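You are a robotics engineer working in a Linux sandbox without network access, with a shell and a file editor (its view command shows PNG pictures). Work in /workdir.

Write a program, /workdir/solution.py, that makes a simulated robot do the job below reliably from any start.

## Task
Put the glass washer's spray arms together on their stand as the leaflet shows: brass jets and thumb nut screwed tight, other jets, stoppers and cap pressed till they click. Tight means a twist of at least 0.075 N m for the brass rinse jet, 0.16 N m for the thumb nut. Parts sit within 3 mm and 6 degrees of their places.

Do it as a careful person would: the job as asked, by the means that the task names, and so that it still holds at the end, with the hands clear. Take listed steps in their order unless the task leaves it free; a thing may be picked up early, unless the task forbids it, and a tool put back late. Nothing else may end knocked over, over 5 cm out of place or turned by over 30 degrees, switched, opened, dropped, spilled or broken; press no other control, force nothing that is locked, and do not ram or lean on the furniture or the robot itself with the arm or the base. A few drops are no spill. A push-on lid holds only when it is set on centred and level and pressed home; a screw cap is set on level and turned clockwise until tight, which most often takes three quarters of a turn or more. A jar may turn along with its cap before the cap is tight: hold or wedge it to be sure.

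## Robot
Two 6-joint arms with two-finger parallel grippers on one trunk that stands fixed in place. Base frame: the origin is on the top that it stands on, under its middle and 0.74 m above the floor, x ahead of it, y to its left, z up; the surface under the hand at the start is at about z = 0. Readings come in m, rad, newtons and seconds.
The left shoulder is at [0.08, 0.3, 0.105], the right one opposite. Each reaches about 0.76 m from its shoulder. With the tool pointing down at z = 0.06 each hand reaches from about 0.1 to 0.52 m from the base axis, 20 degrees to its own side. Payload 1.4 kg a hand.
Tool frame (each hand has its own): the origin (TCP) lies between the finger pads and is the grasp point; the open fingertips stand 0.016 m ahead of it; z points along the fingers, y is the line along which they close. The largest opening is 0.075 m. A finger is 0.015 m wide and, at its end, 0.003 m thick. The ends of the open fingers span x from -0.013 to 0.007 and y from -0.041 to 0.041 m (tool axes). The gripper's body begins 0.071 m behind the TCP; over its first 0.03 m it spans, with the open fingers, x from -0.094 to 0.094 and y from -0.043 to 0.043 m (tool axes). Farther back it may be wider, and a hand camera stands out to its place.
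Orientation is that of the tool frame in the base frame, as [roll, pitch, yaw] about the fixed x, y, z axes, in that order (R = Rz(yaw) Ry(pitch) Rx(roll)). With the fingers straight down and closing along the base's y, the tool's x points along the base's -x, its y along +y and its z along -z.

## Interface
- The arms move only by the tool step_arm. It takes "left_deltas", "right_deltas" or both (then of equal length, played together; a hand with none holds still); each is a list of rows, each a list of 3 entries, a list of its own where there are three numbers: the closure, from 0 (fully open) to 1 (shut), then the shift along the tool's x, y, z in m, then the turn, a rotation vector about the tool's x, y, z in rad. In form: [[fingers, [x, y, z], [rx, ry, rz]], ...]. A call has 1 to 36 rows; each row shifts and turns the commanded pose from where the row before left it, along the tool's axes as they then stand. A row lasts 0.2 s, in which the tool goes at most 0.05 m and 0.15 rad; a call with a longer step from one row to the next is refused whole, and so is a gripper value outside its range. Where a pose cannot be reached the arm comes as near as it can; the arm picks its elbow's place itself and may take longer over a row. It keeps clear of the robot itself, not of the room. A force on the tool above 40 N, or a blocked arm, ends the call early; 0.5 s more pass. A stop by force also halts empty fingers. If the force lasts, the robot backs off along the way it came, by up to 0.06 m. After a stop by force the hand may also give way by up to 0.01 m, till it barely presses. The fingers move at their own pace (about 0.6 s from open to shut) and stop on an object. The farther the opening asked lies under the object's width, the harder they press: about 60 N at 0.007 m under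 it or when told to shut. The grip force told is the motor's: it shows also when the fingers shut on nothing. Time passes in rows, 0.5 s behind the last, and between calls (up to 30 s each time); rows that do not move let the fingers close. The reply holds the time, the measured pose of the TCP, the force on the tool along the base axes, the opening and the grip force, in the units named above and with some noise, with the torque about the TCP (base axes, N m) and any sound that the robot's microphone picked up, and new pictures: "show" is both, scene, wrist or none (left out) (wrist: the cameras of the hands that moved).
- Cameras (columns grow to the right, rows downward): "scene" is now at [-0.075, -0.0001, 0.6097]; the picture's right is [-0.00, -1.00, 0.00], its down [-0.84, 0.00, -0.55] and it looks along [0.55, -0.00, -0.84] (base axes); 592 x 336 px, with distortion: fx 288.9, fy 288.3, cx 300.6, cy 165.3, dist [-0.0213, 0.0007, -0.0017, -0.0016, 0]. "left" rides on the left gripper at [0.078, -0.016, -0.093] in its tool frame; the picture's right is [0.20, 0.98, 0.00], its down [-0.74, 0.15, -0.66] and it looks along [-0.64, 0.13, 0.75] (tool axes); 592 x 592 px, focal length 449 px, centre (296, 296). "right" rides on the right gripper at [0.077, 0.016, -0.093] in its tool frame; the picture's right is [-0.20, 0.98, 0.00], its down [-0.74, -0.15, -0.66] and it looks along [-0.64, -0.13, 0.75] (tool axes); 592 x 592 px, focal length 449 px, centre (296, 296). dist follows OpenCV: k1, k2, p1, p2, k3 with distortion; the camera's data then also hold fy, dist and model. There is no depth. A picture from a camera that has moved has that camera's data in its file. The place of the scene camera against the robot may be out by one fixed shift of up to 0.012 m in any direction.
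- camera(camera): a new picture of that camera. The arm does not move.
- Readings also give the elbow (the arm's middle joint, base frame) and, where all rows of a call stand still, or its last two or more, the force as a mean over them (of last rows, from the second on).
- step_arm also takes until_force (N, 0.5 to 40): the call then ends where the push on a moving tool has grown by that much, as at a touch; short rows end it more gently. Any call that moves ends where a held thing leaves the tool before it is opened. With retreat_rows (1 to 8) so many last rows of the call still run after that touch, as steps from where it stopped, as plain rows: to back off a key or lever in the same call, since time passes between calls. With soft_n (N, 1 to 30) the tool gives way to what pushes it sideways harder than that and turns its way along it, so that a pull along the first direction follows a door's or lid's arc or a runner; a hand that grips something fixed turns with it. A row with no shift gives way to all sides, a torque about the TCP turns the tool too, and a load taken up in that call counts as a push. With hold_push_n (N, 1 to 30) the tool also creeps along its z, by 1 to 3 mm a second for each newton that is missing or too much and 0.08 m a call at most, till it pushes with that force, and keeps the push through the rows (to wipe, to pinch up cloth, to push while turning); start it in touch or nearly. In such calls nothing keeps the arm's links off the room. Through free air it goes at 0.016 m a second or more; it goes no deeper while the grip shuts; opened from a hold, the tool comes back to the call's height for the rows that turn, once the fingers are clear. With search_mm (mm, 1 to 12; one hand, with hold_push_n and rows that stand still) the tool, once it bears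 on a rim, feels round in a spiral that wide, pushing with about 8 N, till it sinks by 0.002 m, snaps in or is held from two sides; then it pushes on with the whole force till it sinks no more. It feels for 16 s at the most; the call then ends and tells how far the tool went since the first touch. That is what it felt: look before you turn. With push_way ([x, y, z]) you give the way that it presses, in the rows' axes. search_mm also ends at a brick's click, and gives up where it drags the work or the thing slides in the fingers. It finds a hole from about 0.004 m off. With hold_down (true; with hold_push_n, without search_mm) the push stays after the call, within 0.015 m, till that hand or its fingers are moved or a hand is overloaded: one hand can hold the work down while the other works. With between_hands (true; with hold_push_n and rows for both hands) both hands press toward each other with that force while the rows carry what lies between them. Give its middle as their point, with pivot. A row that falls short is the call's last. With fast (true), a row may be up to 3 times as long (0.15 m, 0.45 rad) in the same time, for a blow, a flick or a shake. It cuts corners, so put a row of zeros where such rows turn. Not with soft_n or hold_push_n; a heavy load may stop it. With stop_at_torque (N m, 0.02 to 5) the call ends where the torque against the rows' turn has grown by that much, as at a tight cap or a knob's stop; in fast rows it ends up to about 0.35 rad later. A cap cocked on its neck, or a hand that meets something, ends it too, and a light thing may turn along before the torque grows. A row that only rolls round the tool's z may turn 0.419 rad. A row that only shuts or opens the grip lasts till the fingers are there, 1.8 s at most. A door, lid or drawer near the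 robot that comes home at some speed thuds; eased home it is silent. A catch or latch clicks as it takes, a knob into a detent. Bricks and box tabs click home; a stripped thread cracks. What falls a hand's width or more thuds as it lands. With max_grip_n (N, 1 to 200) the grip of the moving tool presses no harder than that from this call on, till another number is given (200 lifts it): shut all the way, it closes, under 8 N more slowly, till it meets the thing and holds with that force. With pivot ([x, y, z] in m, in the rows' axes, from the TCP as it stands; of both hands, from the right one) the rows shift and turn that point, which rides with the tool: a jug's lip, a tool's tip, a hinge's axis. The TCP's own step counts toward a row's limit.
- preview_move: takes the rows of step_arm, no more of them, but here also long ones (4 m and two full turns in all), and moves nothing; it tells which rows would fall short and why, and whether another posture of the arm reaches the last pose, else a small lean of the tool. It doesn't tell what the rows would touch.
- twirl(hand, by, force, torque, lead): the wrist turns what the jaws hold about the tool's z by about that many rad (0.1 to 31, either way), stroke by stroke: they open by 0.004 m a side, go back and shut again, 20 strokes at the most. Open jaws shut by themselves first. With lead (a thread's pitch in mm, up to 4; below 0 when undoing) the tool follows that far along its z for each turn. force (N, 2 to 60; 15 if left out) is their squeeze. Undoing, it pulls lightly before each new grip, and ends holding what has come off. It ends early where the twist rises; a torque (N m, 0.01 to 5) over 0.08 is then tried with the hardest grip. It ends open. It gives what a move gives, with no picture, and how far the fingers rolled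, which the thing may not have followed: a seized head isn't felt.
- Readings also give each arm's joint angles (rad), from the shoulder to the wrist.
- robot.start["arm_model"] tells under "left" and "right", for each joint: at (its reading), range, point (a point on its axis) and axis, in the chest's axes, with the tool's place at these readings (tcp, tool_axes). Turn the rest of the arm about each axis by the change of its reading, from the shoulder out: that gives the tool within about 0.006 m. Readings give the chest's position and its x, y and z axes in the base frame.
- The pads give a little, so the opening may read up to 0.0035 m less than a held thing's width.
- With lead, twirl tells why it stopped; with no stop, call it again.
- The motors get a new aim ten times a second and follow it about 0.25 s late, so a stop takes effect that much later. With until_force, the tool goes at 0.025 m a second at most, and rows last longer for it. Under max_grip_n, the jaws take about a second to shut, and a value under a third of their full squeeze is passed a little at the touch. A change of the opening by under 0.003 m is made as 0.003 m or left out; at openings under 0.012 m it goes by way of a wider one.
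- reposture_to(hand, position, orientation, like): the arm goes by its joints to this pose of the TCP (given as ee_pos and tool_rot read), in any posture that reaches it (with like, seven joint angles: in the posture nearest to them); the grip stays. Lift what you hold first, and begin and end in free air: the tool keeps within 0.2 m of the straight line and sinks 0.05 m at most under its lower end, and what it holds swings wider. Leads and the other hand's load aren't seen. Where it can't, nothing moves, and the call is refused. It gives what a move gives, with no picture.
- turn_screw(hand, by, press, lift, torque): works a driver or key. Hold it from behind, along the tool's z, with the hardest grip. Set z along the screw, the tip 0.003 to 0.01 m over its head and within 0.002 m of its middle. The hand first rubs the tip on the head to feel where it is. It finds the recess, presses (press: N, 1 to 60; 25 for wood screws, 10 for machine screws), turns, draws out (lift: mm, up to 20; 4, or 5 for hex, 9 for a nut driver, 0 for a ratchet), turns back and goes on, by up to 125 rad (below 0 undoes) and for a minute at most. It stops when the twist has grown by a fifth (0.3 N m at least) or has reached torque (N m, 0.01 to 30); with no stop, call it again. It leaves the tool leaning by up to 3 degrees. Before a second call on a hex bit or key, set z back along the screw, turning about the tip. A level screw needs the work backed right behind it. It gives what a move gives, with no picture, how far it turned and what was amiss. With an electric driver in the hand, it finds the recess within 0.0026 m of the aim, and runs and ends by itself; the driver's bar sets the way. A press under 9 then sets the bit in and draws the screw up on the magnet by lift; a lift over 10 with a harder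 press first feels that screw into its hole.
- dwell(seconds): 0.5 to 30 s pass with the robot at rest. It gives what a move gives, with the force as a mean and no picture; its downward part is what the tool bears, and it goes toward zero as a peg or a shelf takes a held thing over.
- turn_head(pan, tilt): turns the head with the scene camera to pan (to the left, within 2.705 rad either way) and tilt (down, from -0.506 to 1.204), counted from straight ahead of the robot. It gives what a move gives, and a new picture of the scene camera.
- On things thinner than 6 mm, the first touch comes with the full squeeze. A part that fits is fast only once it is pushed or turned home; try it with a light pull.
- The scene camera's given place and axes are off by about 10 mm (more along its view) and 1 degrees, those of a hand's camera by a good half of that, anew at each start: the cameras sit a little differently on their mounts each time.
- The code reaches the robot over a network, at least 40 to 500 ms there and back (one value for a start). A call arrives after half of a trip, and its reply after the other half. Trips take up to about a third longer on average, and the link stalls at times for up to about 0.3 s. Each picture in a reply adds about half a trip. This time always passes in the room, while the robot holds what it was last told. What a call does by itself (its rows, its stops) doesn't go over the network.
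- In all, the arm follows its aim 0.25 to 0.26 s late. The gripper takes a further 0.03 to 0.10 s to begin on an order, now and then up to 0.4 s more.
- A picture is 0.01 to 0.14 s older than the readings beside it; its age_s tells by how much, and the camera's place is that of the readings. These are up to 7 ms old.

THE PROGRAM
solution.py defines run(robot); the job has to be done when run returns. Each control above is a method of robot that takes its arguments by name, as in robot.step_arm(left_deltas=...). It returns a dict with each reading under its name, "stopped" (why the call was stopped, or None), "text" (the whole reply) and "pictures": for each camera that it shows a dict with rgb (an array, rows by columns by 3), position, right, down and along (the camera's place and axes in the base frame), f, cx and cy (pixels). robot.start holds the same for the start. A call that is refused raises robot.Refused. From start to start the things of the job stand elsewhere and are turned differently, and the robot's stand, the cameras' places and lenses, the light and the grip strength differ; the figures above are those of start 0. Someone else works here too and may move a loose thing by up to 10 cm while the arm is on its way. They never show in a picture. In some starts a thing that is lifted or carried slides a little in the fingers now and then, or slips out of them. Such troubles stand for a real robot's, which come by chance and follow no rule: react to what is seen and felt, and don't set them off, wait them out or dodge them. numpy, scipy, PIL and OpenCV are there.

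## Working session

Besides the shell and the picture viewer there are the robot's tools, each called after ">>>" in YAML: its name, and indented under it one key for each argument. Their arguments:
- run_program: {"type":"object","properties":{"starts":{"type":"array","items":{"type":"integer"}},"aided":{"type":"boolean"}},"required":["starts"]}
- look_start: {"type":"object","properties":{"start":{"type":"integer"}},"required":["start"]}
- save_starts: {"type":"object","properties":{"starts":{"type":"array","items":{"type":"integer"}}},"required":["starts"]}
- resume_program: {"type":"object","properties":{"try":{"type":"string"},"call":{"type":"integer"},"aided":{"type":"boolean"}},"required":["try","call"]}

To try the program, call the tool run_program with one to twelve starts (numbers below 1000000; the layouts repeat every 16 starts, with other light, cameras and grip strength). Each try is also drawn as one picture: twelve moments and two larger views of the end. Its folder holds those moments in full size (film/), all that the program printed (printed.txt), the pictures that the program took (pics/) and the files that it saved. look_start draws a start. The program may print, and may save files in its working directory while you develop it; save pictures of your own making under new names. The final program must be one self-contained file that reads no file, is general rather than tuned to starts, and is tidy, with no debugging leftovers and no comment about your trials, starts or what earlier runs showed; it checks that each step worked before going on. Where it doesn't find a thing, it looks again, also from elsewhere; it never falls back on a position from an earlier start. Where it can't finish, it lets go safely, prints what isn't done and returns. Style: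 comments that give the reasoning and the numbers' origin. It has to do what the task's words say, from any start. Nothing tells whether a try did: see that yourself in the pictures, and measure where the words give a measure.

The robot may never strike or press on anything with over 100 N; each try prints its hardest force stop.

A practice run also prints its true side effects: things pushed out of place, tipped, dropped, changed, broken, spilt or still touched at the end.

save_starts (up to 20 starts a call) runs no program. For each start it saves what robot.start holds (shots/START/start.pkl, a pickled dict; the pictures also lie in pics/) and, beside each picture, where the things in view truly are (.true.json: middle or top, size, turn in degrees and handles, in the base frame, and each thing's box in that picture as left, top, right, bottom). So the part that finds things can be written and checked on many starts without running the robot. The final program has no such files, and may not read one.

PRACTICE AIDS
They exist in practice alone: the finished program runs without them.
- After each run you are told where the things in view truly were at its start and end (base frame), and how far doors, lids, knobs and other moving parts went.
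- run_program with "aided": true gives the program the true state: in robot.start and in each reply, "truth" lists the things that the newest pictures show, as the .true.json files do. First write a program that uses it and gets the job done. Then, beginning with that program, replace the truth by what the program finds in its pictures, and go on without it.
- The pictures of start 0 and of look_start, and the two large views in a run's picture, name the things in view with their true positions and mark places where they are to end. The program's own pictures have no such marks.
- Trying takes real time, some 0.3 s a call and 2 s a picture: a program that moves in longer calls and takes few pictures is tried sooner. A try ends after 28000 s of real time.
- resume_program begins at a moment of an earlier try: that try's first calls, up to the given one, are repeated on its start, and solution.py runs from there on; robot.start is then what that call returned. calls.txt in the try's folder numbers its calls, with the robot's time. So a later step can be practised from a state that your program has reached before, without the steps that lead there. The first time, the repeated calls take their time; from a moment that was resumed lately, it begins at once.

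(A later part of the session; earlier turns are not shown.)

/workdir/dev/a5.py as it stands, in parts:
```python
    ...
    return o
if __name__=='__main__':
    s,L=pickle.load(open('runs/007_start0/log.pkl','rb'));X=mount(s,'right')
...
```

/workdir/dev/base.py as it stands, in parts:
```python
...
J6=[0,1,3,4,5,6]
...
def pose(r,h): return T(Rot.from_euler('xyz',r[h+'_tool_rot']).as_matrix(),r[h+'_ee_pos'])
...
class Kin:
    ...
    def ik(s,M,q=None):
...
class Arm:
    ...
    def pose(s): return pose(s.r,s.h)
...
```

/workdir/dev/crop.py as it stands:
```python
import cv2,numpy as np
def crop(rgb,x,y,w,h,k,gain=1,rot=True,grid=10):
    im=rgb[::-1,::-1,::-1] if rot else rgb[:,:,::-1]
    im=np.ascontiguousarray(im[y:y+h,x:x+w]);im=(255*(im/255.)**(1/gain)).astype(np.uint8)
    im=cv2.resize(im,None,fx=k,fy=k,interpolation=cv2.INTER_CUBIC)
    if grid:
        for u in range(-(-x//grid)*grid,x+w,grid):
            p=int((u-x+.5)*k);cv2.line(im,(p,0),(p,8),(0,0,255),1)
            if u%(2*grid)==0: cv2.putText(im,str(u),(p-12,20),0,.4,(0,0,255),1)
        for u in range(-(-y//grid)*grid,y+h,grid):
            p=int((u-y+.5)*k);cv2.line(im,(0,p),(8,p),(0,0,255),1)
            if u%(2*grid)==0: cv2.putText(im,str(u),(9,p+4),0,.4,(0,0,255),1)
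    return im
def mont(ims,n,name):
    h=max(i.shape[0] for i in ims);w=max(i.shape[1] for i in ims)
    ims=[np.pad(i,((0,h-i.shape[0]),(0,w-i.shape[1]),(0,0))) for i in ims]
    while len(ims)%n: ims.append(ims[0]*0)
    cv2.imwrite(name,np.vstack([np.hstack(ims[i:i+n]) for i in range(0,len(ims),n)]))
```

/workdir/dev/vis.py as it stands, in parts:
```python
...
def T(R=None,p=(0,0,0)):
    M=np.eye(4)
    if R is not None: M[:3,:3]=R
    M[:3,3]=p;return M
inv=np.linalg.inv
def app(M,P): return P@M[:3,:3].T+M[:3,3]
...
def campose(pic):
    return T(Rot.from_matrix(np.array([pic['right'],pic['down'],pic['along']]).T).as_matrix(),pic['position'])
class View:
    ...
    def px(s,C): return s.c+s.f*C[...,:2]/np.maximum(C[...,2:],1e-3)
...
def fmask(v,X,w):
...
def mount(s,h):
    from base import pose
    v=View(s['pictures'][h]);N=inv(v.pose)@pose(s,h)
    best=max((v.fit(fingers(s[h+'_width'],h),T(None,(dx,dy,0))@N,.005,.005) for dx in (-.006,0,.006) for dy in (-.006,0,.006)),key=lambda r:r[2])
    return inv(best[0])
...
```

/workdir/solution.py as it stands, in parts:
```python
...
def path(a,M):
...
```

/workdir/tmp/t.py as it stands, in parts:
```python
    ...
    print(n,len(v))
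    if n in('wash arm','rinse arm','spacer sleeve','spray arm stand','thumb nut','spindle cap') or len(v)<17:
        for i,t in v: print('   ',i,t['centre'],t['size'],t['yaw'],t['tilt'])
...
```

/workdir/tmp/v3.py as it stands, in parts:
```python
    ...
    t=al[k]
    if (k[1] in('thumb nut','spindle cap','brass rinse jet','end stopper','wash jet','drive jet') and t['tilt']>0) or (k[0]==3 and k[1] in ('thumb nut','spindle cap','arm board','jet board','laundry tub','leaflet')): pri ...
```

View /workdir/tmp/m1.png

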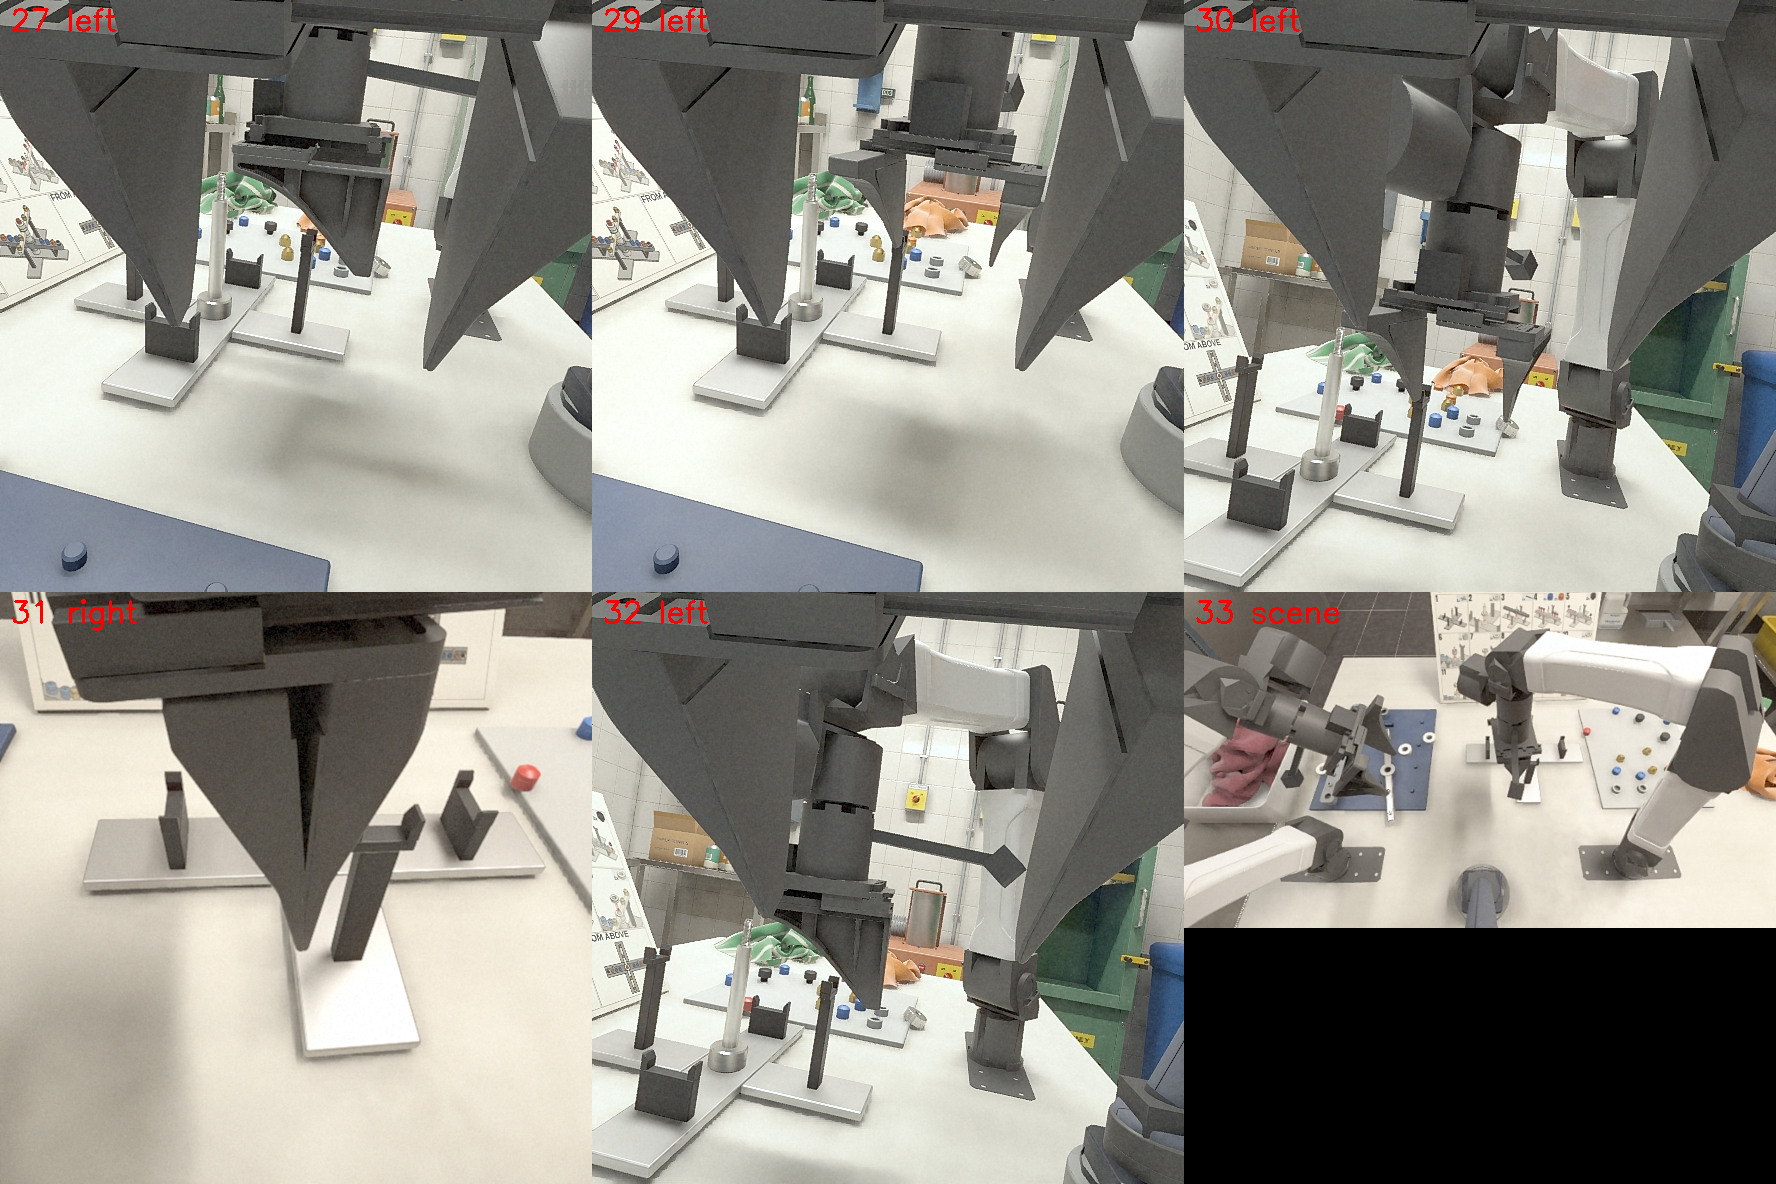

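```bash
cd /workdir; cat > tmp/h.py <<'E'
import pickle,sys;sys.path.insert(0,'dev')
from vis import *
from base import pose
from crop import *
s,L=pickle.load(open('runs/006_start0/log.pkl','rb'));X=mount(s,'left')
ims=[]
for i,j,k in ((27,25,26),(29,25,28),(32,30,31)):
    v=View(L[i][2]['pictures']['left']);C=pose(L[j][2],'left')@X;Tl=pose(L[k][2],'right');w=L[k][2]['right_width']
    M=inv(C)@Tl
    tips=app(M,np.array([[7,w*500,16],[7,-w*500,16],[-4,w*500,16]])/1000);print(591-v.px(tips),M[2,3],w)
    ims.append(crop(v.rgb,*( (190,10) if i<30 else (170,150)),300,300,3,1.8))
mont(ims,2,'tmp/m1.png')
E
python3 tmp/h.py
```

```text
[[375.289  283.6455]
 [371.5869 256.0433]
 [359.6171 281.3117]] 0.34369170680713557 0.0749
[[409.8472 273.1233]
 [316.9661 254.3422]
 [408.4938 276.8528]] 0.34273185084520036 0.0749
[[294.7016 428.7343]
 [294.7016 428.7343]
 [280.4834 426.4772]] 0.34278404957360364 0.0
```

View /workdir/tmp/m1.png

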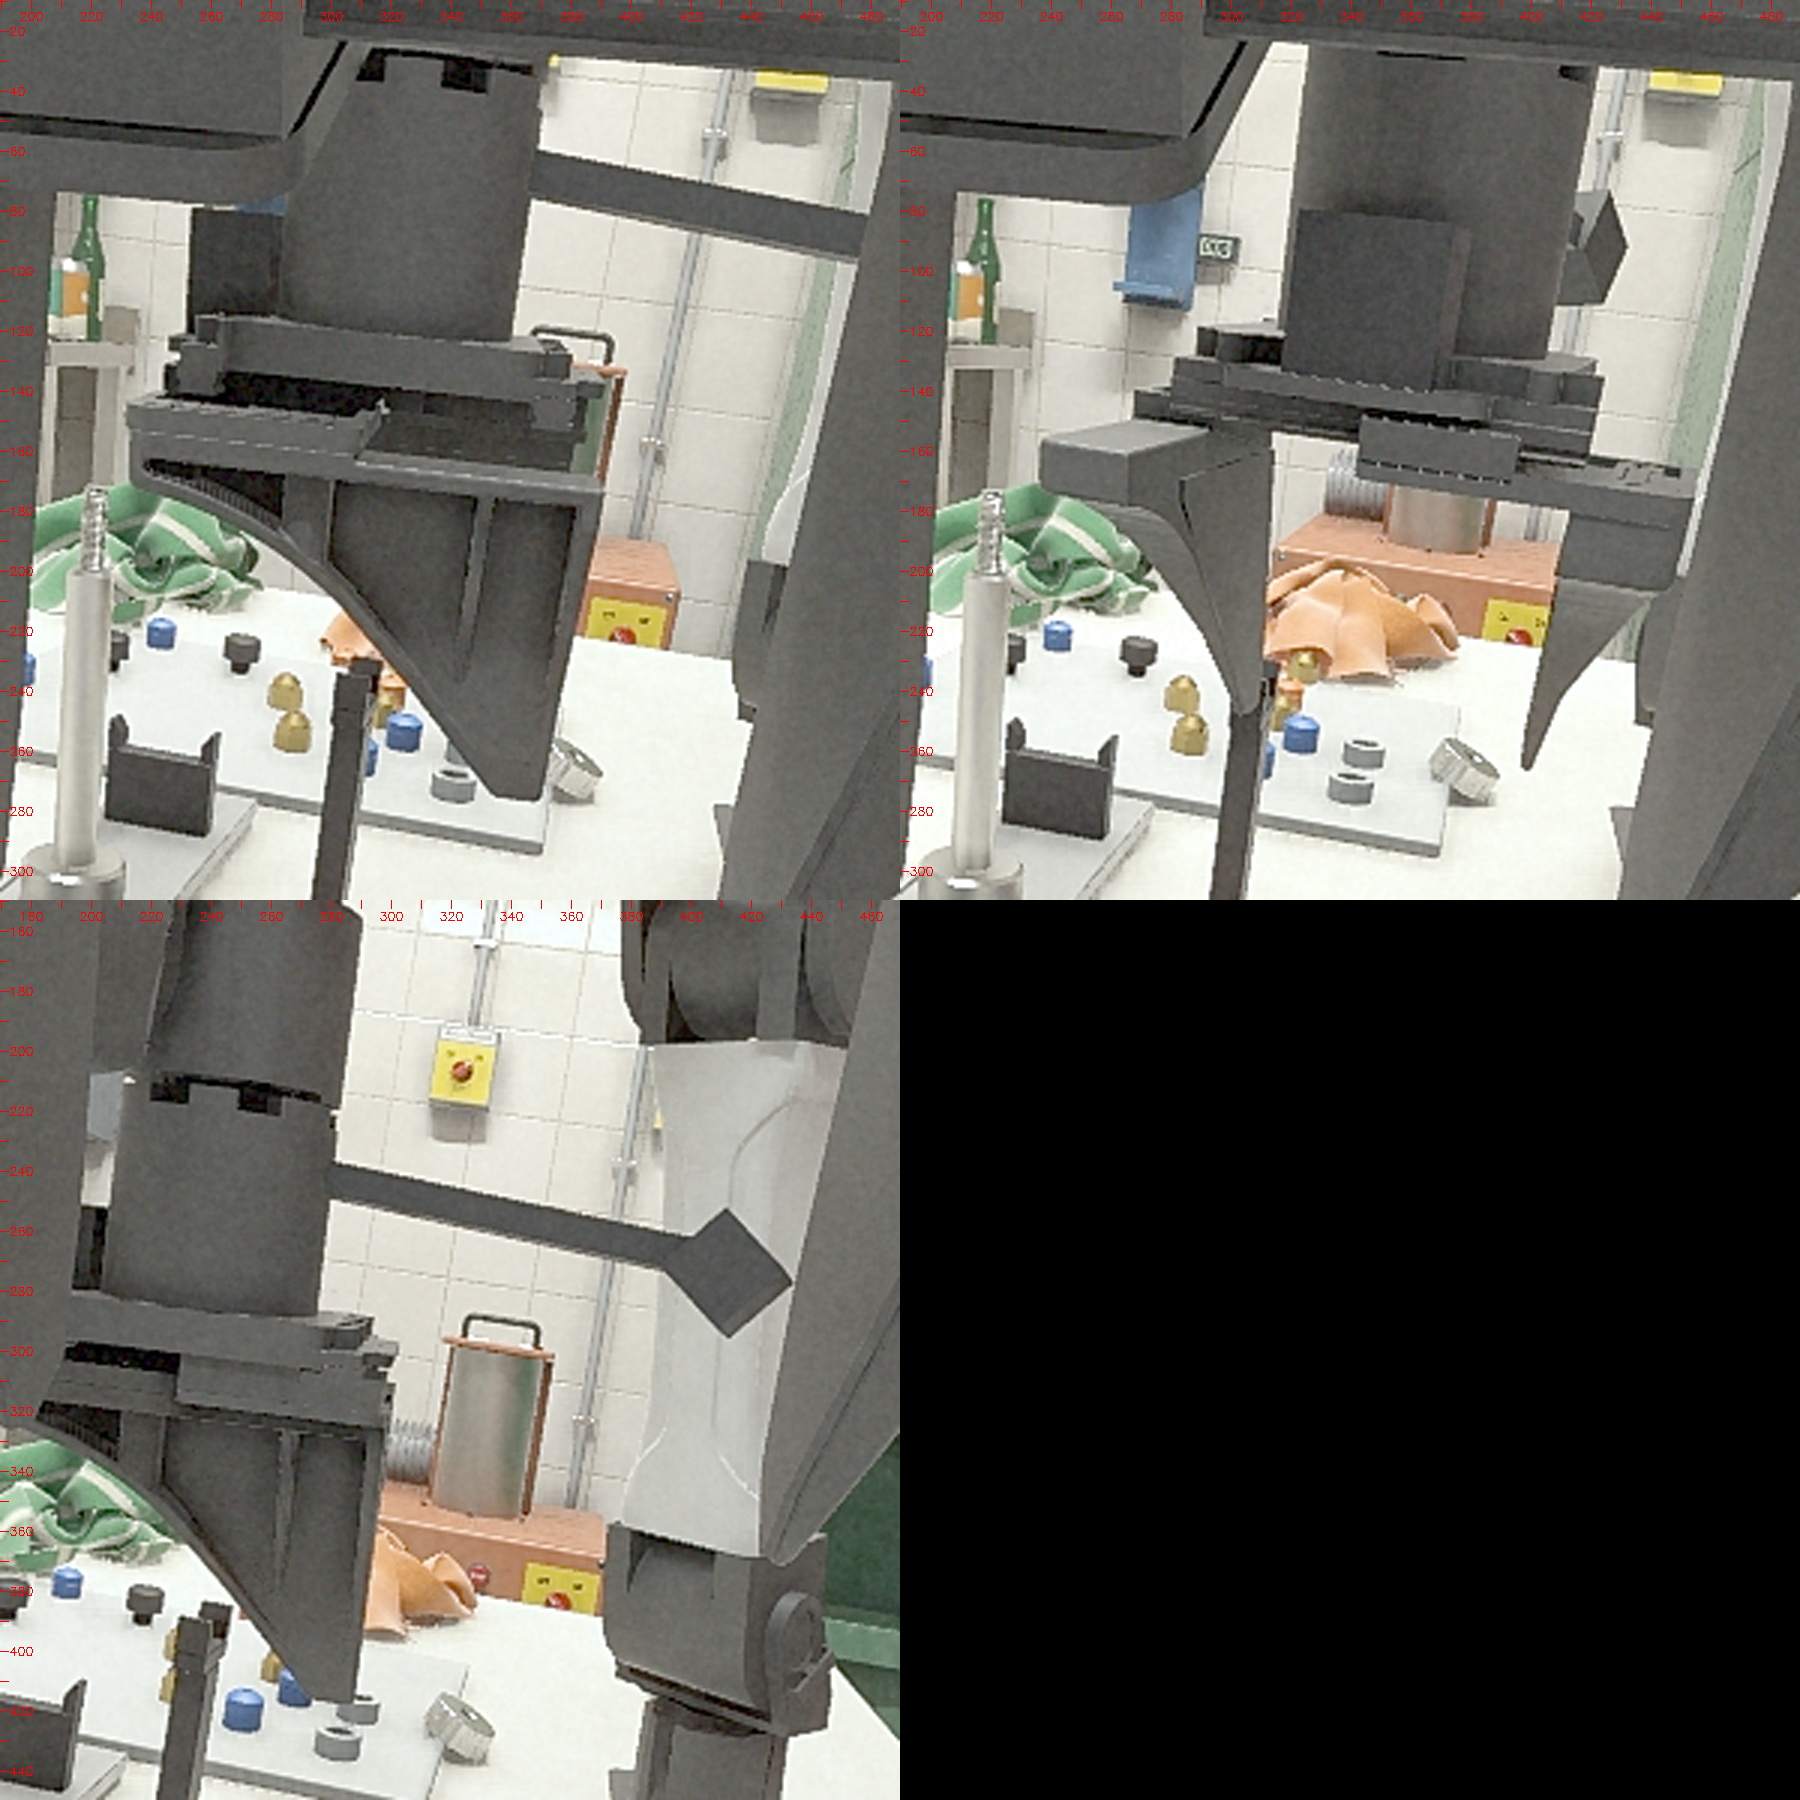

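```bash
cd /workdir; cat > tmp/h.py <<'E'
import pickle,sys;sys.path.insert(0,'dev')
from vis import *
from base import pose
np.set_printoptions(suppress=True,precision=1)
s,L=pickle.load(open('runs/006_start0/log.pkl','rb'));X=mount(s,'left')
def bp(i,j,k,off,pts):
    v=View(L[i][2]['pictures']['left']);C=pose(L[j][2],'left')@X;M=inv(pose(L[k][2],'right'))@C
    for name,u,ax,val in pts:
        d=M[:3,:3]@np.r_[((591-(np.array(u)-off))-v.c)/v.f,1];t=(val/1000-M[ax,3])/d[ax];print(name,(M[:3,3]+t*d)*1000)
bp(27,25,26,(-7,-7.5),[('tip',(368,276),1,39),('flare end low',(233,170),1,60),('flare end top',(232,144),1,66),('front top',(390,170),1,66),('front plate low',(390,177),1,66),('curve',(280,187),1,58),('curve2',(300,205),1,50),('curve3',(260,178),1,60),('rail l',(245,140),1,43),('rail r',(385,158),1,43),('rail top r',(380,125),1,43),('rail top l',(254,115),1,43),('mot l',(284,110),1,0),('mot r',(362,115),1,0),('box',(253,80),1,15)])
bp(29,25,28,(-11,-7),[('tip',(399,266),0,-4),('R out low',(448,205),0,-88),('R out top',(454,166),0,-88),('R in low',(409,202),0,-88),('slider in',(343,165),0,-90),('slider in top',(344,149),0,-90),('rail R',(423,137),0,-85),('rail L',(268,141),0,-85),('L out',(236,173),0,-88),('L out top',(237,156),0,-88),('L in',(265,178),0,-88),('L in front',(312,160),0,7)])
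bp(32,30,31,(-7,-11),[('tip',(287.5,417.5),1,0),('cube r',(434,277),1,16),('cube low',(413,295),1,16),('cube top',(412,253),1,16),('cube l',(390,270),1,16),('rod',(279,243),1,5),('front',(301,300),1,40),('front2',(299,325),1,25),('mot r',(281,225),1,0),('mot top',(289,158),1,0),('mot l',(205,280),1,0)])
E
python3 tmp/h.py
```

```text
tip [ 6.6 39.  15.4]
flare end low [-89.   60.  -46.5]
flare end top [-89.2  66.  -62.1]
front top [  5.1  66.  -59.1]
front plate low [  5.8  66.  -55.2]
curve [-58.9  58.  -39.8]
curve2 [-45.7  50.  -28.9]
curve3 [-71.7  60.  -43.9]
rail l [-86.5  43.  -64. ]
rail r [  3.  43. -64.]
rail top r [ -3.6  43.  -82.8]
rail top l [-82.   43.  -79.6]
mot l [-69.3   0.  -85.2]
mot r [-14.3   0.  -88.1]
box [ -90.2   15.  -101.2]
tip [-4.  37.9 12.9]
R out low [-88.   58.4 -47.2]
R out top [-88.   56.8 -66.6]
R in low [-88.   38.9 -45.5]
slider in [-90.    1.2 -59.4]
slider in top [-90.    0.4 -67.5]
rail R [-85.   38.8 -78.3]
rail L [-85.  -44.7 -66. ]
L out [-88.  -61.6 -45.9]
L out top [-88.  -61.8 -55.5]
L in [-88.  -43.2 -45.7]
L in front [  7.  -42.2 -52.2]
tip [ 6.8  0.  15.8]
cube r [  96.8   16.  -104.6]
cube low [ 83.9  16.  -89.8]
cube top [  79.1   16.  -119.4]
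cube l [  65.4   16.  -105.3]
rod [ -17.6    5.  -114.8]
front [  5.8  40.  -75.9]
front2 [  6.4  25.  -57.7]
mot r [ -18.4    0.  -129. ]
mot top [ -19.4    0.  -180.5]
mot l [-70.9   0.  -79.3]
```

```bash
cd /workdir
cat > tmp/f.py <<'E'
import sys,glob;sys.path.insert(0,'dev')
from base import *
np.set_printoptions(precision=1)
for f in sorted(glob.glob('runs/010_*/log.pkl'))[:5]+['runs/007_start0/log.pkl']:
  s,L=pickle.load(open(f,'rb'))
  for h in('right','left'):
    k=Kin(s,h);E=[];S=[];prev=None
    for n,kw,r in L:
        if r.get('hand')!=h: continue
        q=k.ik(pose(r,h),np.array(r[h+'_joint angles'])[J6]);qc=k.ik(r['cmd'],q)
        if prev is not None: E.append(qc-q);S.append(qc-prev)
        prev=qc
    if not E: continue
    E=np.array(E)*1000;S=np.array(S);o=[]
    for j in range(6):
        a=E[S[:,j]>.05,j];b=E[S[:,j]<-.05,j]
        o.append(' '.join(f'{x.mean():5.0f}±{x.std():2.0f}' if len(x)>1 else '    -   ' for x in (a,b)))
    print(f[5:16],h[0],' |'.join(o))
E
python3 tmp/f.py
```

```text
010_start14 r     5± 3    -1± 4 |   16± 1   -12± 4 |    9± 3   -19± 3 |   26±15   -29±16 |    -        -    |   47± 2   -40± 9
010_start14 l     4± 2     2± 1 |   13± 4   -14± 4 |   10± 4   -14± 4 |   27±16   -27±16 |    -        -    |    -        -   
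010_start15 r     2± 4     1± 2 |   14± 9   -17± 9 |   11±10   -18±12 |   19±16   -27±12 |    -        -    |    -        -   
010_start15 l     2± 3    -3± 2 |   18± 1   -18± 7 |   21±10   -15±10 |    7±10   -20±21 |    -        -    |    -        -   
010_start2/ r     7± 3    -0± 4 |   14± 6   -16± 2 |    4± 6   -23± 9 |   26±16   -20±13 |    -        -    |    -        -   
010_start2/ l     5± 2     2± 4 |   15± 2   -12± 1 |    8± 4   -13± 6 |   29±14   -28±13 |    -        -    |    -        -   
010_start3/ r     7± 2    -0± 2 |   25±15   -21±11 |   13± 7   -23±11 |   24±22   -37±18 |    -        -    |    -        -   
010_start3/ l     8± 2    -3± 2 |   14± 2   -16± 2 |   12± 3   -19± 2 |   32±15   -24±15 |    -        -    |    -        -   
010_start4/ r     4± 5    -3± 5 |   17± 3   -19± 7 |    9±11   -21±10 |   30±22   -32±13 |    -        -    |    -        -   
010_start4/ l     4± 2    -2± 2 |   14± 5   -18± 4 |   16± 4   -15± 5 |   32±14   -33±15 |    -        -    |    -        -   
007_start0/ r     7± 2    -4± 3 |   14± 5   -13± 5 |    9± 4   -19± 5 |   12± 3   -10± 3 |   13± 3    -9± 3 |   11± 3    -9± 3
007_start0/ l     -        -    |    -        -    |    -        -    |    -        -    |    -        -    |    -        -   
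```

```bash
cd /workdir; mkdir -p src; cat > build.sh <<'E'
#!/bin/sh
# joins the sections into lib.py (for offline tests); "./build.sh final" also writes solution.py
cd /workdir; cat src/*.py > dev/lib.py
[ "$1" = final ] && cp dev/lib.py solution.py
exit 0
E
chmod +x build.sh
cat > src/10_geometry.py <<'E'
"""Puts the glass washer's spray arms together on their stand."""
import itertools

import cv2
import numpy as np
from numpy.linalg import inv, norm
from scipy.spatial import ConvexHull
from scipy.spatial.transform import Rotation

cv2.setNumThreads(1)
MM, DEG = 1e-3, np.pi / 180
EX, EY, UP = np.eye(3)


# ---------------------------------------------------------------- poses and shapes

def rot(vector):
    """Rotation matrix of a rotation vector, or of many."""
    vector = np.asarray(vector, float)
    return Rotation.from_rotvec(vector.reshape(-1, 3)).as_matrix().reshape(vector.shape + (3,))


def turn_of(R):
    """Rotation vector of a rotation matrix, or of many."""
    return Rotation.from_matrix(R.reshape(-1, 3, 3)).as_rotvec().reshape(R.shape[:-1])


def frame(R=np.eye(3), p=(0, 0, 0)):
    M = np.zeros(np.broadcast_shapes(np.shape(R)[:-2], np.shape(p)[:-1]) + (4, 4))
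    M[..., :3, :3], M[..., :3, 3], M[..., 3, 3] = R, p, 1
    return M


def apply(M, points):
    return points @ np.swapaxes(M[..., :3, :3], -1, -2) + (M[..., None, :3, 3] if M.ndim > 2 else M[:3, 3])


def nudge(M, step):
    """The pose shifted by step[:3] and turned about its own origin by step[3:], in the outer axes."""
    step = np.asarray(step, float)
    return frame(rot(step[..., 3:]) @ M[..., :3, :3], M[..., :3, 3] + step[..., :3])


def offset(A, B):
    """The step for which nudge(B, step) is A."""
    turn = turn_of(A[..., :3, :3] @ np.swapaxes(B[..., :3, :3], -1, -2))
    return np.concatenate([A[..., :3, 3] - B[..., :3, 3], turn], -1)


def raised(M, height):
    return frame(M[..., :3, :3], M[..., :3, 3] + np.multiply.outer(height, UP))


def unit(v):
    return v / np.maximum(norm(v, axis=-1, keepdims=True), 1e-12)


def heading(angle):
    return np.stack([np.cos(angle), np.sin(angle), np.zeros_like(angle)], -1)


def lever(arm):
    """Turns a small shift and turn about one point into those about a point `arm` away from it."""
    L = np.eye(6)
    L[:3, 3:] = np.cross(arm, np.eye(3))
    return L


def spread(shift, turn):
    """Covariance of a pose from standard deviations in mm and degrees (one number or three each)."""
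    return np.diag(np.r_[np.broadcast_to(shift, 3) * MM, np.broadcast_to(turn, 3) * DEG] ** 2)


def along(starts, spans, step):
    """Points every `step` along straight pieces, and the direction at each."""
    counts = np.maximum(1, np.round(norm(spans, axis=1) / step)).astype(int)
    piece = np.repeat(np.arange(len(counts)), counts)
    share = (np.arange(len(piece)) - (np.cumsum(counts) - counts)[piece] + .5) / counts[piece]
    return starts[piece] + share[:, None] * spans[piece], unit(spans)[piece]


class Lathe:
    """A turned shape: its closed (radius, height) profile in mm, going out, up and in again.

    The circles at the corners listed in `smooth` show in a picture only as part of the silhouette.
    """

    def __init__(self, profile, at=(0, 0, 0), smooth=()):
        self.profile, self.at, self.smooth = np.array(profile, float) * MM, np.array(at, float) * MM, smooth
        self.spans = np.roll(self.profile, -1, 0) - self.profile
        self.normals = unit(self.spans[:, ::-1] * [1, -1])
        self.off_axis = 2 * self.profile[:, 0] + self.spans[:, 0] > 0
        ring = heading(np.arange(12) * 30 * DEG)
        self.corners = np.vstack([r * ring + z * UP for r, z in self.profile]) + self.at

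    def edges(self, eye, step):
        eye = eye - self.at
        points, ways = [], []
        for i, (r, z) in enumerate(self.profile):
            if r > 0:
                out = heading(np.linspace(0, 2 * np.pi, max(10, int(2 * np.pi * r / step)), endpoint=False))
                a, b = (nr * (out @ eye - r) + nz * (eye[2] - z) > 0 for nr, nz in self.normals[[i - 1, i]])
                out = out[a ^ b if i in self.smooth else a | b]
                points.append(r * out + z * UP)
                ways.append(out[:, [1, 0, 2]] * [-1, 1, 0])
            nr, nz = self.normals[i]
            grazing = (r - nz / nr * (eye[2] - z)) / max(np.hypot(*eye[:2]), 1e-9) if nr > .05 else 1
            if abs(grazing) < 1:
                p, d = along(self.profile[[i]], self.spans[[i]], step)
                for out in heading(np.arctan2(eye[1], eye[0]) + np.arccos(grazing) * np.array([1, -1])):
                    points.append(p @ [out, UP])
                    ways.append(d @ [out, UP])
        return np.vstack(points) + self.at, np.vstack(ways)

    def hides(self, points, rays):
        """Whether each ray meets one of the cones that make up the surface."""
        o, v = (points - self.at).T[:, :, None], rays.T[:, :, None]
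        (r, z), (dr, dz) = self.profile[self.off_axis].T, self.spans[self.off_axis].T
        dz = np.where(np.abs(dz) < 1e-6, 1e-6, dz)
        r0, rv = r + dr / dz * (o[2] - z), dr / dz * v[2]
        a, b = v[0] ** 2 + v[1] ** 2 - rv ** 2, o[0] * v[0] + o[1] * v[1] - r0 * rv
        disc = b * b - a * (o[0] ** 2 + o[1] ** 2 - r0 ** 2)
        t = (np.sqrt(np.maximum(disc, 0)) * [[[1]], [[-1]]] - b) / a
        share = (o[2] + t * v[2] - z) / dz
        return ((disc > 0) & (t > .6 * MM) & (share >= 0) & (share <= 1)).any((0, 2))


class Block:
    """The convex hull of corners given in mm. Of a plain one only the silhouette shows."""

    def __init__(self, corners, plain=False):
        hull = ConvexHull(np.array(corners, float) * MM)
        planes, self.corners = hull.equations, hull.points[hull.vertices]
        ribs = np.array([(*np.delete(face, k), i, j) for i, face in enumerate(hull.simplices)
                         for k, j in enumerate(hull.neighbors[i]) if j > i and planes[i, :3] @ planes[j, :3] < .9999])
        self.starts = hull.points[ribs[:, 0]]
        self.spans = hull.points[ribs[:, 1]] - self.starts
        self.sides = planes[ribs[:, 2:]]
        self.smooth = plain | (self.sides[:, :, :3].prod(1).sum(1) > .8)
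        self.planes = np.unique(planes.round(6), axis=0)

    def edges(self, eye, step):
        a, b = (self.sides @ np.r_[eye, 1] > 0).T
        shown = np.where(self.smooth, a ^ b, a | b)
        return along(self.starts[shown], self.spans[shown], step)

    def hides(self, points, rays):
        rate = rays @ self.planes[:, :3].T + 1e-12
        t = -(points @ self.planes[:, :3].T + self.planes[:, 3] + .1 * MM) / rate
        return np.where(rate > 0, t, np.inf).min(1) > np.maximum(np.where(rate < 0, t, -np.inf).max(1), 0)


class Wire:
    """A line through points given in mm."""

    def __init__(self, corners):
        self.corners = np.array(corners, float) * MM

    def edges(self, eye, step):
        return along(self.corners[:-1], np.diff(self.corners, axis=0), step)

    def hides(self, points, rays):
        return np.zeros(len(points), bool)


def box(xs, ys, zs, plain=False):
    return Block(list(itertools.product(xs, ys, zs)), plain)


def tube(radius, low, high, bore=0, at=(0, 0, 0)):
    return Lathe([(bore, low), (radius, low), (radius, high), (bore, high)], at)


def outline(shapes, eye, step):
    """Points on the edges that can be seen from `eye`, and the edge's direction at each."""
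    points, ways = map(np.vstack, zip(*(shape.edges(eye, step) for shape in shapes)))
    rays = unit(eye - points)
    seen = ~np.any([shape.hides(points, rays) for shape in shapes], 0)
    return points[seen], ways[seen]


E
cat > dev/models.py <<'E'
from lib import *
def G(p): return type('G',(),p)
def jet(p):
    g=G(p);return [Lathe([(0,9),(g.b,9),(g.b,g.bc),(g.b+g.bc,0),(g.r,0),(g.r,g.s),(g.d,g.h),(0,g.h)],(0,0,-8.5))]
def cap(p):
    g=G(p);return [Lathe([(0,9),(g.b,9),(g.b,0),(g.r,0),(g.r,g.s),(g.d,g.m),(0,g.h)],(0,0,-8),smooth=(5,))]
def stopper(p):
    g=G(p);return [Lathe([(0,0),(g.b-g.bc,0),(g.b,g.bc),(g.b,g.s),(g.r,g.s),(g.r,g.h-g.c),(g.r-g.c,g.h),(0,g.h)],(0,0,-11),smooth=(2,))]
def brass(p):
    g=G(p);return [Block([(g.a/np.cos(30*DEG)*np.cos(a),g.a/np.cos(30*DEG)*np.sin(a),z-9) for a in (np.arange(6)*60+30)*DEG for z in (0,g.s)]),Lathe([(0,g.s),(g.r,g.s),(g.r,g.t),(g.d,g.h),(g.b,g.h),(g.b,g.t),(0,g.t)],(0,0,-9),smooth=(2,))]
def ring(p):
    g=G(p);return [Lathe([(g.b+g.c,0),(g.r,0),(g.r,g.h),(g.b+g.c,g.h),(g.b,g.h-g.c),(g.b,g.c)],(0,0,-4.5),smooth=(4,5))]
def sleeve(p):
    g=G(p);return [Lathe([(g.b,0),(g.r,0),(g.r,g.h),(g.b,g.h)],(0,0,-11))]
def nut(p):
    g=G(p);return [Lathe([(g.b,0),(g.r,0),(g.r,g.h),(g.b,g.h)],(0,0,-7))]
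def nip(x,g): return Lathe([(0,g.bt),(g.nr,g.bt),(g.nr,g.nh-g.nc),(g.nr-g.nc,g.nh),(g.nb,g.nh),(g.nb,g.bt),][:]+[],(x,0,-g.o),smooth=(2,))
def bar(s,g,x0):
    plan=[(x0,g.w)]+[(g.l-g.rr+g.rr*np.sin(a),g.w-g.rr+g.rr*np.cos(a)) for a in np.arange(4)*30*DEG]
    return Block([(s*(x-(i if x>x0 else 0)),e*(y-i),z-g.o) for x,y in plan for e in(1,-1) for i,z in((g.c,g.bb),(0,g.bb+g.c),(0,g.bt-g.c),(g.c,g.bt))],True)
def wash(p):
    g=G(p);g.o=13.5;o=[tube(g.r,0,g.h,g.b,(0,0,-g.o))]
    for s in(1,-1):
        o+=[bar(s,g,15)]+[nip(s*x,g) for x in(g.x1,g.x2,g.x3)]+[Wire([(s*g.x4+g.hr*np.cos(a),g.hr*np.sin(a),g.bt-g.o) for a in np.arange(19)*20*DEG])]
    return o
def rinse(p):
    g=G(p);g.o=12.5;o=[tube(g.r,0,g.h,g.b,(0,0,-g.o))]
    for s in(1,-1): o+=[bar(s,g,15)]+[nip(s*x,g) for x in(g.x1,g.x2)]
    return o
def board(p):
    g=G(p);return [box((-g.x,g.x),(-g.y,g.y),(0,g.h),True)]
def stand(p):
    g=G(p)
    o=[box((-145,145),(-g.ww,g.ww),(0,g.th)),Lathe([(0,g.th),(g.cr,g.th),(g.cr,g.col),(g.sr,g.col),(g.sr,g.sh-g.sc),(g.sr-g.sc,g.sh),(g.tr,g.sh),(g.tr,148-g.tc),(g.tr-g.tc,148),(0,148)])]
    for s in (1,-1):
        o+=[box((-g.cw,g.cw),(s*g.ww,s*135),(0,g.th)),box((s*g.lo-g.lt,s*g.lo+g.lt),(-g.lw,g.lw),(g.th,g.ls),True),box((-g.pw,g.pw),(s*g.hi-g.pt,s*g.hi+g.pt),(g.th,g.hb),True),box((-g.hw,g.hw),(s*g.hi-g.pt,s*g.hi+g.pt),(g.hb,g.hs),True)]
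        for e in (1,-1):
            o.append(Block([(s*g.lo+d*g.lt,e*y,z) for d in (1,-1) for y,z in ((g.li,g.ls),(g.lw,g.ls),(g.lw,g.lz),(g.lw-1,g.lz),(g.li,g.lz-5))],True))
            o.append(Block([(e*x,s*g.hi+d*g.pt,z) for d in (1,-1) for x,z in ((g.hn,g.hs),(g.hw,g.hs),(g.hw,g.hz),(g.hw-1,g.hz),(g.hn,g.hz-5))],True))
    return o
MAKE={'wash jet':jet,'drive jet':jet,'spindle cap':cap,'end stopper':stopper,'brass rinse jet':brass,'bearing ring':ring,'spacer sleeve':sleeve,'thumb nut':nut,'wash arm':wash,'rinse arm':rinse,'arm board':board,'jet board':board,'spray arm stand':stand}
PAR={jet:dict(r=9,s=14,d=2,h=17,b=5,bc=.8),cap:dict(r=9,s=13,d=6,m=15,h=16,b=4.5),stopper:dict(b=6,bc=1,s=9,r=11,h=22,c=1.5),brass:dict(a=8.5,s=10,r=7.5,t=12,d=3.5,h=18,b=1.2),
 ring:dict(b=7.5,c=.5,r=16,h=9),sleeve:dict(b=8,r=13.5,h=22),nut:dict(b=4.5,r=16.5,h=14),
 wash:dict(r=21,h=27,b=8,w=15,l=145,rr=8,c=1,bb=3,bt=19,nr=4.7,nh=27,nc=1.2,nb=2.5,x1=55,x2=80,x3=105,x4=131,hr=6.7),
 rinse:dict(r=17,h=21,b=8,w=8,l=128,rr=2,c=1,bb=3.5,bt=17,nr=4,nh=25,nc=1,nb=2,x1=60,x2=115),board:dict(x=150,y=130,h=8),
 stand:dict(ww=27.9,th=8,cw=27,lo=92.2,lw=20.2,lt=4.5,ls=38.3,lz=49.6,li=16,hi=85.3,hz=107.6,hs=96.8,hb=91.85,hw=13.2,hn=8.95,pw=7.5,pt=4.7,sh=123.7,col=26.4,cr=15.5,sr=7,tr=3.9,tc=1.05,sc=1.46)}
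E
cat > src/30_vision.py <<'E'
# ---------------------------------------------------------------- finding a shape in a picture

def sample(image, uv):
    """The image at sub-pixel places; zero outside it."""
    flat = uv.reshape(-1, 2).astype(np.float32)
    padded = np.vstack([flat, np.zeros((-len(flat) % 1024 + 1024, 2), np.float32)]).reshape(-1, 1024, 2)
    values = cv2.remap(image, padded, None, cv2.INTER_LINEAR).reshape((-1,) + image.shape[2:])
    return values[:len(flat)].reshape(uv.shape[:-1] + image.shape[2:])


def edge_weight(contrast):
    """0 to 1. Grain and soft shadows change the brightness by under 3 % a pixel, true edges by over 10 %."""
    return contrast ** 2 / (contrast ** 2 + .06 ** 2)


def camera_pose(picture):
    axes = np.array([picture['right'], picture['down'], picture['along']]).T
    return frame(rot(turn_of(axes)), picture['position'])


class Fit:
    """Where a shape was found.

    info and pull are the normal equations of the edges alone about `pose`; `count` edge points should have
    shown, and `score` is the share of them that did.
    """

    def __init__(self, pose, info=np.zeros((6, 6)), pull=np.zeros(6), score=0, count=0):
        self.pose, self.info, self.pull, self.score, self.count = pose, info, pull, score, count


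class View:
    """One picture, its camera's pose, and which of its pixels are free of the hand."""

    def __init__(self, picture):
        self.rgb, self.f, self.pose = picture['rgb'], picture['f'], camera_pose(picture)
        self.centre = np.array([picture['cx'], picture['cy']]) - .5
        if 'dist' in picture:
            lens = [np.array([[self.f, 0, self.centre[0]], [0, fy, self.centre[1]], [0, 0, 1]])
                    for fy in (picture['fy'], self.f)]
            self.rgb = cv2.undistort(self.rgb, lens[0], np.array(picture['dist'], float), None, lens[1])
        self.smooth = cv2.GaussianBlur(self.rgb.astype(np.float32), (0, 0), .8)
        self.free = np.pad(np.ones(np.subtract(self.rgb.shape[:2], 6), np.float32), 3)
        self.fields = {}

    @property
    def eye(self):
        return self.pose[:3, 3]

    def project(self, points):
        local = (points - self.eye) @ self.pose[:3, :3]
        return self.centre + self.f * local[..., :2] / np.maximum(local[..., 2:], MM)

    def scale(self, points):
        """Pixels per metre at these points."""
        return self.f / np.maximum((points - self.eye) @ self.pose[:3, 2], MM)

    def ground(self, uv, height):
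        """Where the rays of these pixels come down to a height; rays that don't end far away."""
        rays = np.concatenate([(uv - self.centre) / self.f, np.ones_like(uv[..., :1])], -1) @ self.pose[:3, :3].T
        return self.eye + rays * ((height - self.eye[2]) / np.minimum(rays[..., 2], -1e-3))[..., None]

    def shows(self, points):
        return sample(self.free, self.project(points)) > .99

    def silhouette(self, shapes, M, grow=0):
        mask = np.zeros(self.free.shape, np.uint8)
        for shape in shapes:
            corners = np.clip(self.project(apply(M, shape.corners)), -1e4, 1e4)
            cv2.fillConvexPoly(mask, cv2.convexHull(corners.round().astype(np.int32)), 1)
        return cv2.dilate(mask, np.ones((2 * grow + 1,) * 2, np.uint8)) > 0

    def field(self, blur):
        """The direction of the edges as (cos, sin) of twice their normal's angle, scaled by their weight."""
        if blur not in self.fields:
            if blur:
                self.fields[blur] = cv2.GaussianBlur(self.field(0), (0, 0), blur) * np.hypot(1, blur / 1.5)
            else:
                gx, gy = (cv2.Sobel(self.smooth, cv2.CV_32F, *d) / 8 for d in ((1, 0), (0, 1)))
                double = np.dstack([(gx * gx - gy * gy).sum(2), (2 * gx * gy).sum(2)])
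                power = norm(double, axis=2) + 1e-6
                weight = edge_weight(np.sqrt(power) / (self.smooth.mean(2) + 25))
                self.fields[0] = double * (weight * self.free / power)[..., None]
        return self.fields[blur]

    def edge_points(self, shapes, M, gap=4, others=()):
        """Points about `gap` pixels apart on the shape's edges that neither the hand nor other things hide."""
        step = gap * norm(M[:3, 3] - self.eye) / self.f
        points, ways = outline(shapes, apply(inv(M), self.eye), step)
        points, ways = apply(M, points), ways @ M[:3, :3].T
        seen = self.shows(points)
        for other in others:
            seen[seen] = ~other.hides(points[seen], self.eye)
        points, ways = points[seen], ways[seen]
        uv = self.project(points)
        return points, uv, unit(self.project(points + ways * 1e-4) - uv)[:, ::-1] * [-1, 1]

    def seek(self, uv, normals, reach):
        """How many pixels along each normal the nearest clear edge lies, and that edge's weight."""
        steps = np.arange(-reach - 2, reach + 2.1, .5)
        line = uv[:, None] + steps[:, None] * normals[:, None]
        side = (normals[:, ::-1] * [1.5, -1.5])[:, None]
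        profile = sum(sample(self.smooth, line + k * side) for k in (-1, 0, 1)) / 3
        slope = norm(profile[:, 2:] - profile[:, :-2], axis=2)
        before, here, after = slope[:, :-2], slope[:, 1:-1], slope[:, 2:]
        free = cv2.erode(sample(self.free, line), np.ones((1, 7), np.uint8))[:, 2:-2] > .99
        contrast = here / (profile.mean(2)[:, 2:-2] + 25)
        weight = edge_weight(contrast) * ((here >= before) & (here > after) & free)
        place = steps[2:-2] + .25 * np.clip((before - after) / np.minimum(before - 2 * here + after, -1e-9), -1, 1)
        best = np.arange(len(uv)), (weight * contrast ** .25 * np.exp(-(steps[2:-2] / reach) ** 2)).argmax(1)
        return place[best], weight[best]

    def rates(self, points, normals, M):
        """Pixels that each point moves along its normal per shift and turn of the shape."""
        local = (points - self.eye) @ self.pose[:3, :3]
        g = np.c_[normals, -(normals * local[:, :2]).sum(1) / local[:, 2]] * self.f / local[:, 2:]
        g = g @ self.pose[:3, :3].T
        return np.c_[g, np.cross(points - M[:3, 3], g)]

    def fit(self, shapes, M, doubt, prior=None, reaches=(5, 3, 2, 2), gap=4, others=()):
        """Draws the shape from M onto the picture's edges; it is expected at `prior` with covariance `doubt`."""
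        prior, hold = M if prior is None else prior, inv(doubt)
        for reach in reaches:
            points, uv, normals = self.edge_points(shapes, M, gap, others)
            if len(points) < 8:
                return Fit(M)
            miss, weight = self.seek(uv, normals, reach)
            J, astray, step = self.rates(points, normals, M), offset(M, prior), np.zeros(6)
            for width in reach / np.arange(1, 5):
                w = weight / (1 + ((miss - J @ step) / width) ** 2) ** 2
                info = J.T @ (J * w[:, None])
                step = np.linalg.solve(info + hold, J.T @ (w * miss) - hold @ astray)
            M, miss = nudge(M, step), miss - J @ step
        return Fit(M, info, J.T @ (w * miss), np.mean(weight * np.exp(-.5 * miss ** 2)), len(miss))

    def match(self, shapes, M, poses, blur, gap=8, others=()):
        """A quick measure of how well each of many poses near M lies on the picture's edges."""
        points, _, normals = self.edge_points(shapes, M, gap, others)
        double = np.c_[normals[:, 0] ** 2 - normals[:, 1] ** 2, 2 * normals.prod(1)]
        uv = self.project(apply(poses @ inv(M), points))
        return np.einsum('kni,ni->k', sample(self.field(blur), uv), double)

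    def find(self, shapes, prior, doubt, gap=4, others=()):
        """Like fit, for any doubt: random poses are first bred towards the edges, from blurred to sharp."""
        points, _, normals = self.edge_points(shapes, prior, 3 * gap, others)
        if len(points) < 4:
            return Fit(prior)
        J, hold, rng = self.rates(points, normals, prior), inv(doubt), np.random.default_rng(0)
        mean, cover = np.zeros(6), doubt
        for _ in range(5):
            blur = np.sqrt(((J @ cover) * J).sum(1).mean()) / 3
            if blur < .8:
                break
            steps = rng.multivariate_normal(mean, 1.5 * cover, 1500, method='eigh')
            merit = self.match(shapes, nudge(prior, mean), nudge(prior, steps), min(round(blur), 6), 3 * gap, others)
            best = steps[np.argsort(((steps @ hold) * steps).sum(1) / 10 - merit)[:25]]
            mean, cover = best[:8].mean(0), np.cov(best.T) + .02 * cover
        return self.fit(shapes, nudge(prior, mean), doubt, prior, gap=gap, others=others)


E
./build.sh; cat > dev/dims.py <<'E'
import pickle,sys,glob,time;sys.path.insert(0,'dev')
from models import *
import vis
from base import pose
np.set_printoptions(suppress=True,linewidth=200,precision=2)
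TR=pickle.load(open('tmp/truth.pkl','rb'))
SH={n:m(PAR[m]) for n,m in MAKE.items()}
def tpose(t):
    n=t['name'];c=np.array(t['centre'],float);y=t['yaw']*DEG
    if n in('rinse arm','arm board','jet board'): y+=np.pi/2
    R=rot([0,0,y])
    if t['tilt']==180: R=R@rot([np.pi,0,0])
    elif t['tilt']>0: return None
    h={'wash jet':17,'drive jet':17,'bearing ring':9,'wash arm':27,'rinse arm':25}.get(n,t['size'][2]*1000)
    c[2]=0 if 'board' in n or 'stand' in n else t['foot_top_z'][0]+h/2000
    return frame(R,c)
def views(f):
    s,L=pickle.load(open(f,'rb'));st=int(f.split('start')[1].split('/')[0]);X={h:vis.mount(s,h) for h in('left','right')}
    for i,l in enumerate(L):
        r=l[2]
        for h,p in (r.get('pictures') or {}).items():
            if h=='scene' or h+'_ee_pos' not in r: continue
            v=View(p);v.pose=pose(r,h)@X[h];m=vis.View(p);vis.fmask(m,X[h],r[h+'_width']);v.free=m.free;v.tag=(st,i,h)
            v.things=[(k[1],tpose(t),t) for k,t in TR.items() if k[0]==st and k[1] in MAKE and tpose(t) is not None]
            v.things=[x for x in v.things if x[0] in('arm board','jet board','spray arm stand','wash arm') or v.shows(x[1][None,:3,3])[0]]
            yield v
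class Grp:
    def __init__(s,sh,M): s.sh,s.M=sh,M
    def edges(s,eye,step):
        p,d=outline(s.sh,apply(inv(s.M),eye),step);return apply(s.M,p),d@s.M[:3,:3].T
    def hides(s,p,r): return np.zeros(len(p),bool)
def calib(v,err):
    O=frame(p=v.ground(v.centre+[0,-100],0));W=[Grp(SH[n],inv(O)@M) for n,M,t in v.things]
    nom=v.pose;v.pose=nudge(nom,err);L=lever(O[:3,3]-v.eye);D=L@spread(10,2.5)@L.T
    f=v.find(W,O,D);f=v.fit(W,f.pose,D,O,reaches=(3,2,2))
    v.pose=O@inv(f.pose)@v.pose;v.score=f.score;v.sd=np.sqrt(np.diag(inv(f.info+inv(D))))*1000
    return offset(v.pose,nom)
if __name__=='__main__':
    out=[]
    for f in sorted(glob.glob('runs/010_*/log.pkl'))+['runs/006_start0/log.pkl']:
        err={'left':np.zeros(6),'right':np.zeros(6)};sc=[]
        for v in views(f):
            e=calib(v,err[v.tag[2]]);sc.append(int(v.score*100))
            if v.score>.42:
                err[v.tag[2]]=e
                if v.sd[:3].max()<.6: v.fields={};v.smooth=None;v.free=v.free.astype(np.uint8);out.append(v)
        print(f,sc)
    print(len(out));pickle.dump(out,open('tmp/views.pkl','wb'))
E
time python3 dev/dims.py
```

```text
runs/010_start14/log.pkl [0, 57, 57, 53, 50, 55, 47, 45, 61, 50, 57, 0, 72, 64, 64, 61, 68, 72, 67, 67]
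runs/010_start15/log.pkl [0, 58, 61, 61, 53, 54, 42, 49, 63, 0, 71, 61, 53, 56, 59, 89, 62, 69]
runs/010_start2/log.pkl [0, 66, 64, 68, 65, 60, 61, 62, 71, 0, 72, 65, 54, 57, 60, 69, 64, 66, 69]
runs/010_start3/log.pkl [0, 72, 63, 63, 56, 64, 58, 57, 70, 0, 71, 63, 59, 60, 72, 57, 71, 59]
runs/010_start4/log.pkl [74, 82, 61, 64, 57, 57, 58, 67, 63, 54, 69, 52, 0, 73, 67, 55, 56, 59, 71, 71, 73]
runs/010_start5/log.pkl [0, 63, 61, 63, 57, 56, 59, 75, 60, 62, 0, 63, 65, 65, 69, 59, 65, 69, 66]
runs/010_start8/log.pkl [87, 66, 65, 65, 58, 48, 51, 66, 70, 67, 78, 71, 65, 59, 66, 64, 79, 69, 72]
runs/010_start9/log.pkl [0, 63, 62, 62, 56, 50, 57, 50, 65, 64, 0, 74, 65, 51, 53, 52, 74, 92, 65]
runs/006_start0/log.pkl [60, 59, 52, 56, 64, 50, 43, 54, 63, 67, 61, 60, 51, 63, 67, 64, 70, 64, 54, 51, 59, 52, 53, 55, 60, 63, 36, 61]
143
real	1m59.063s
user	1m38.726s
sys	0m20.275s
```

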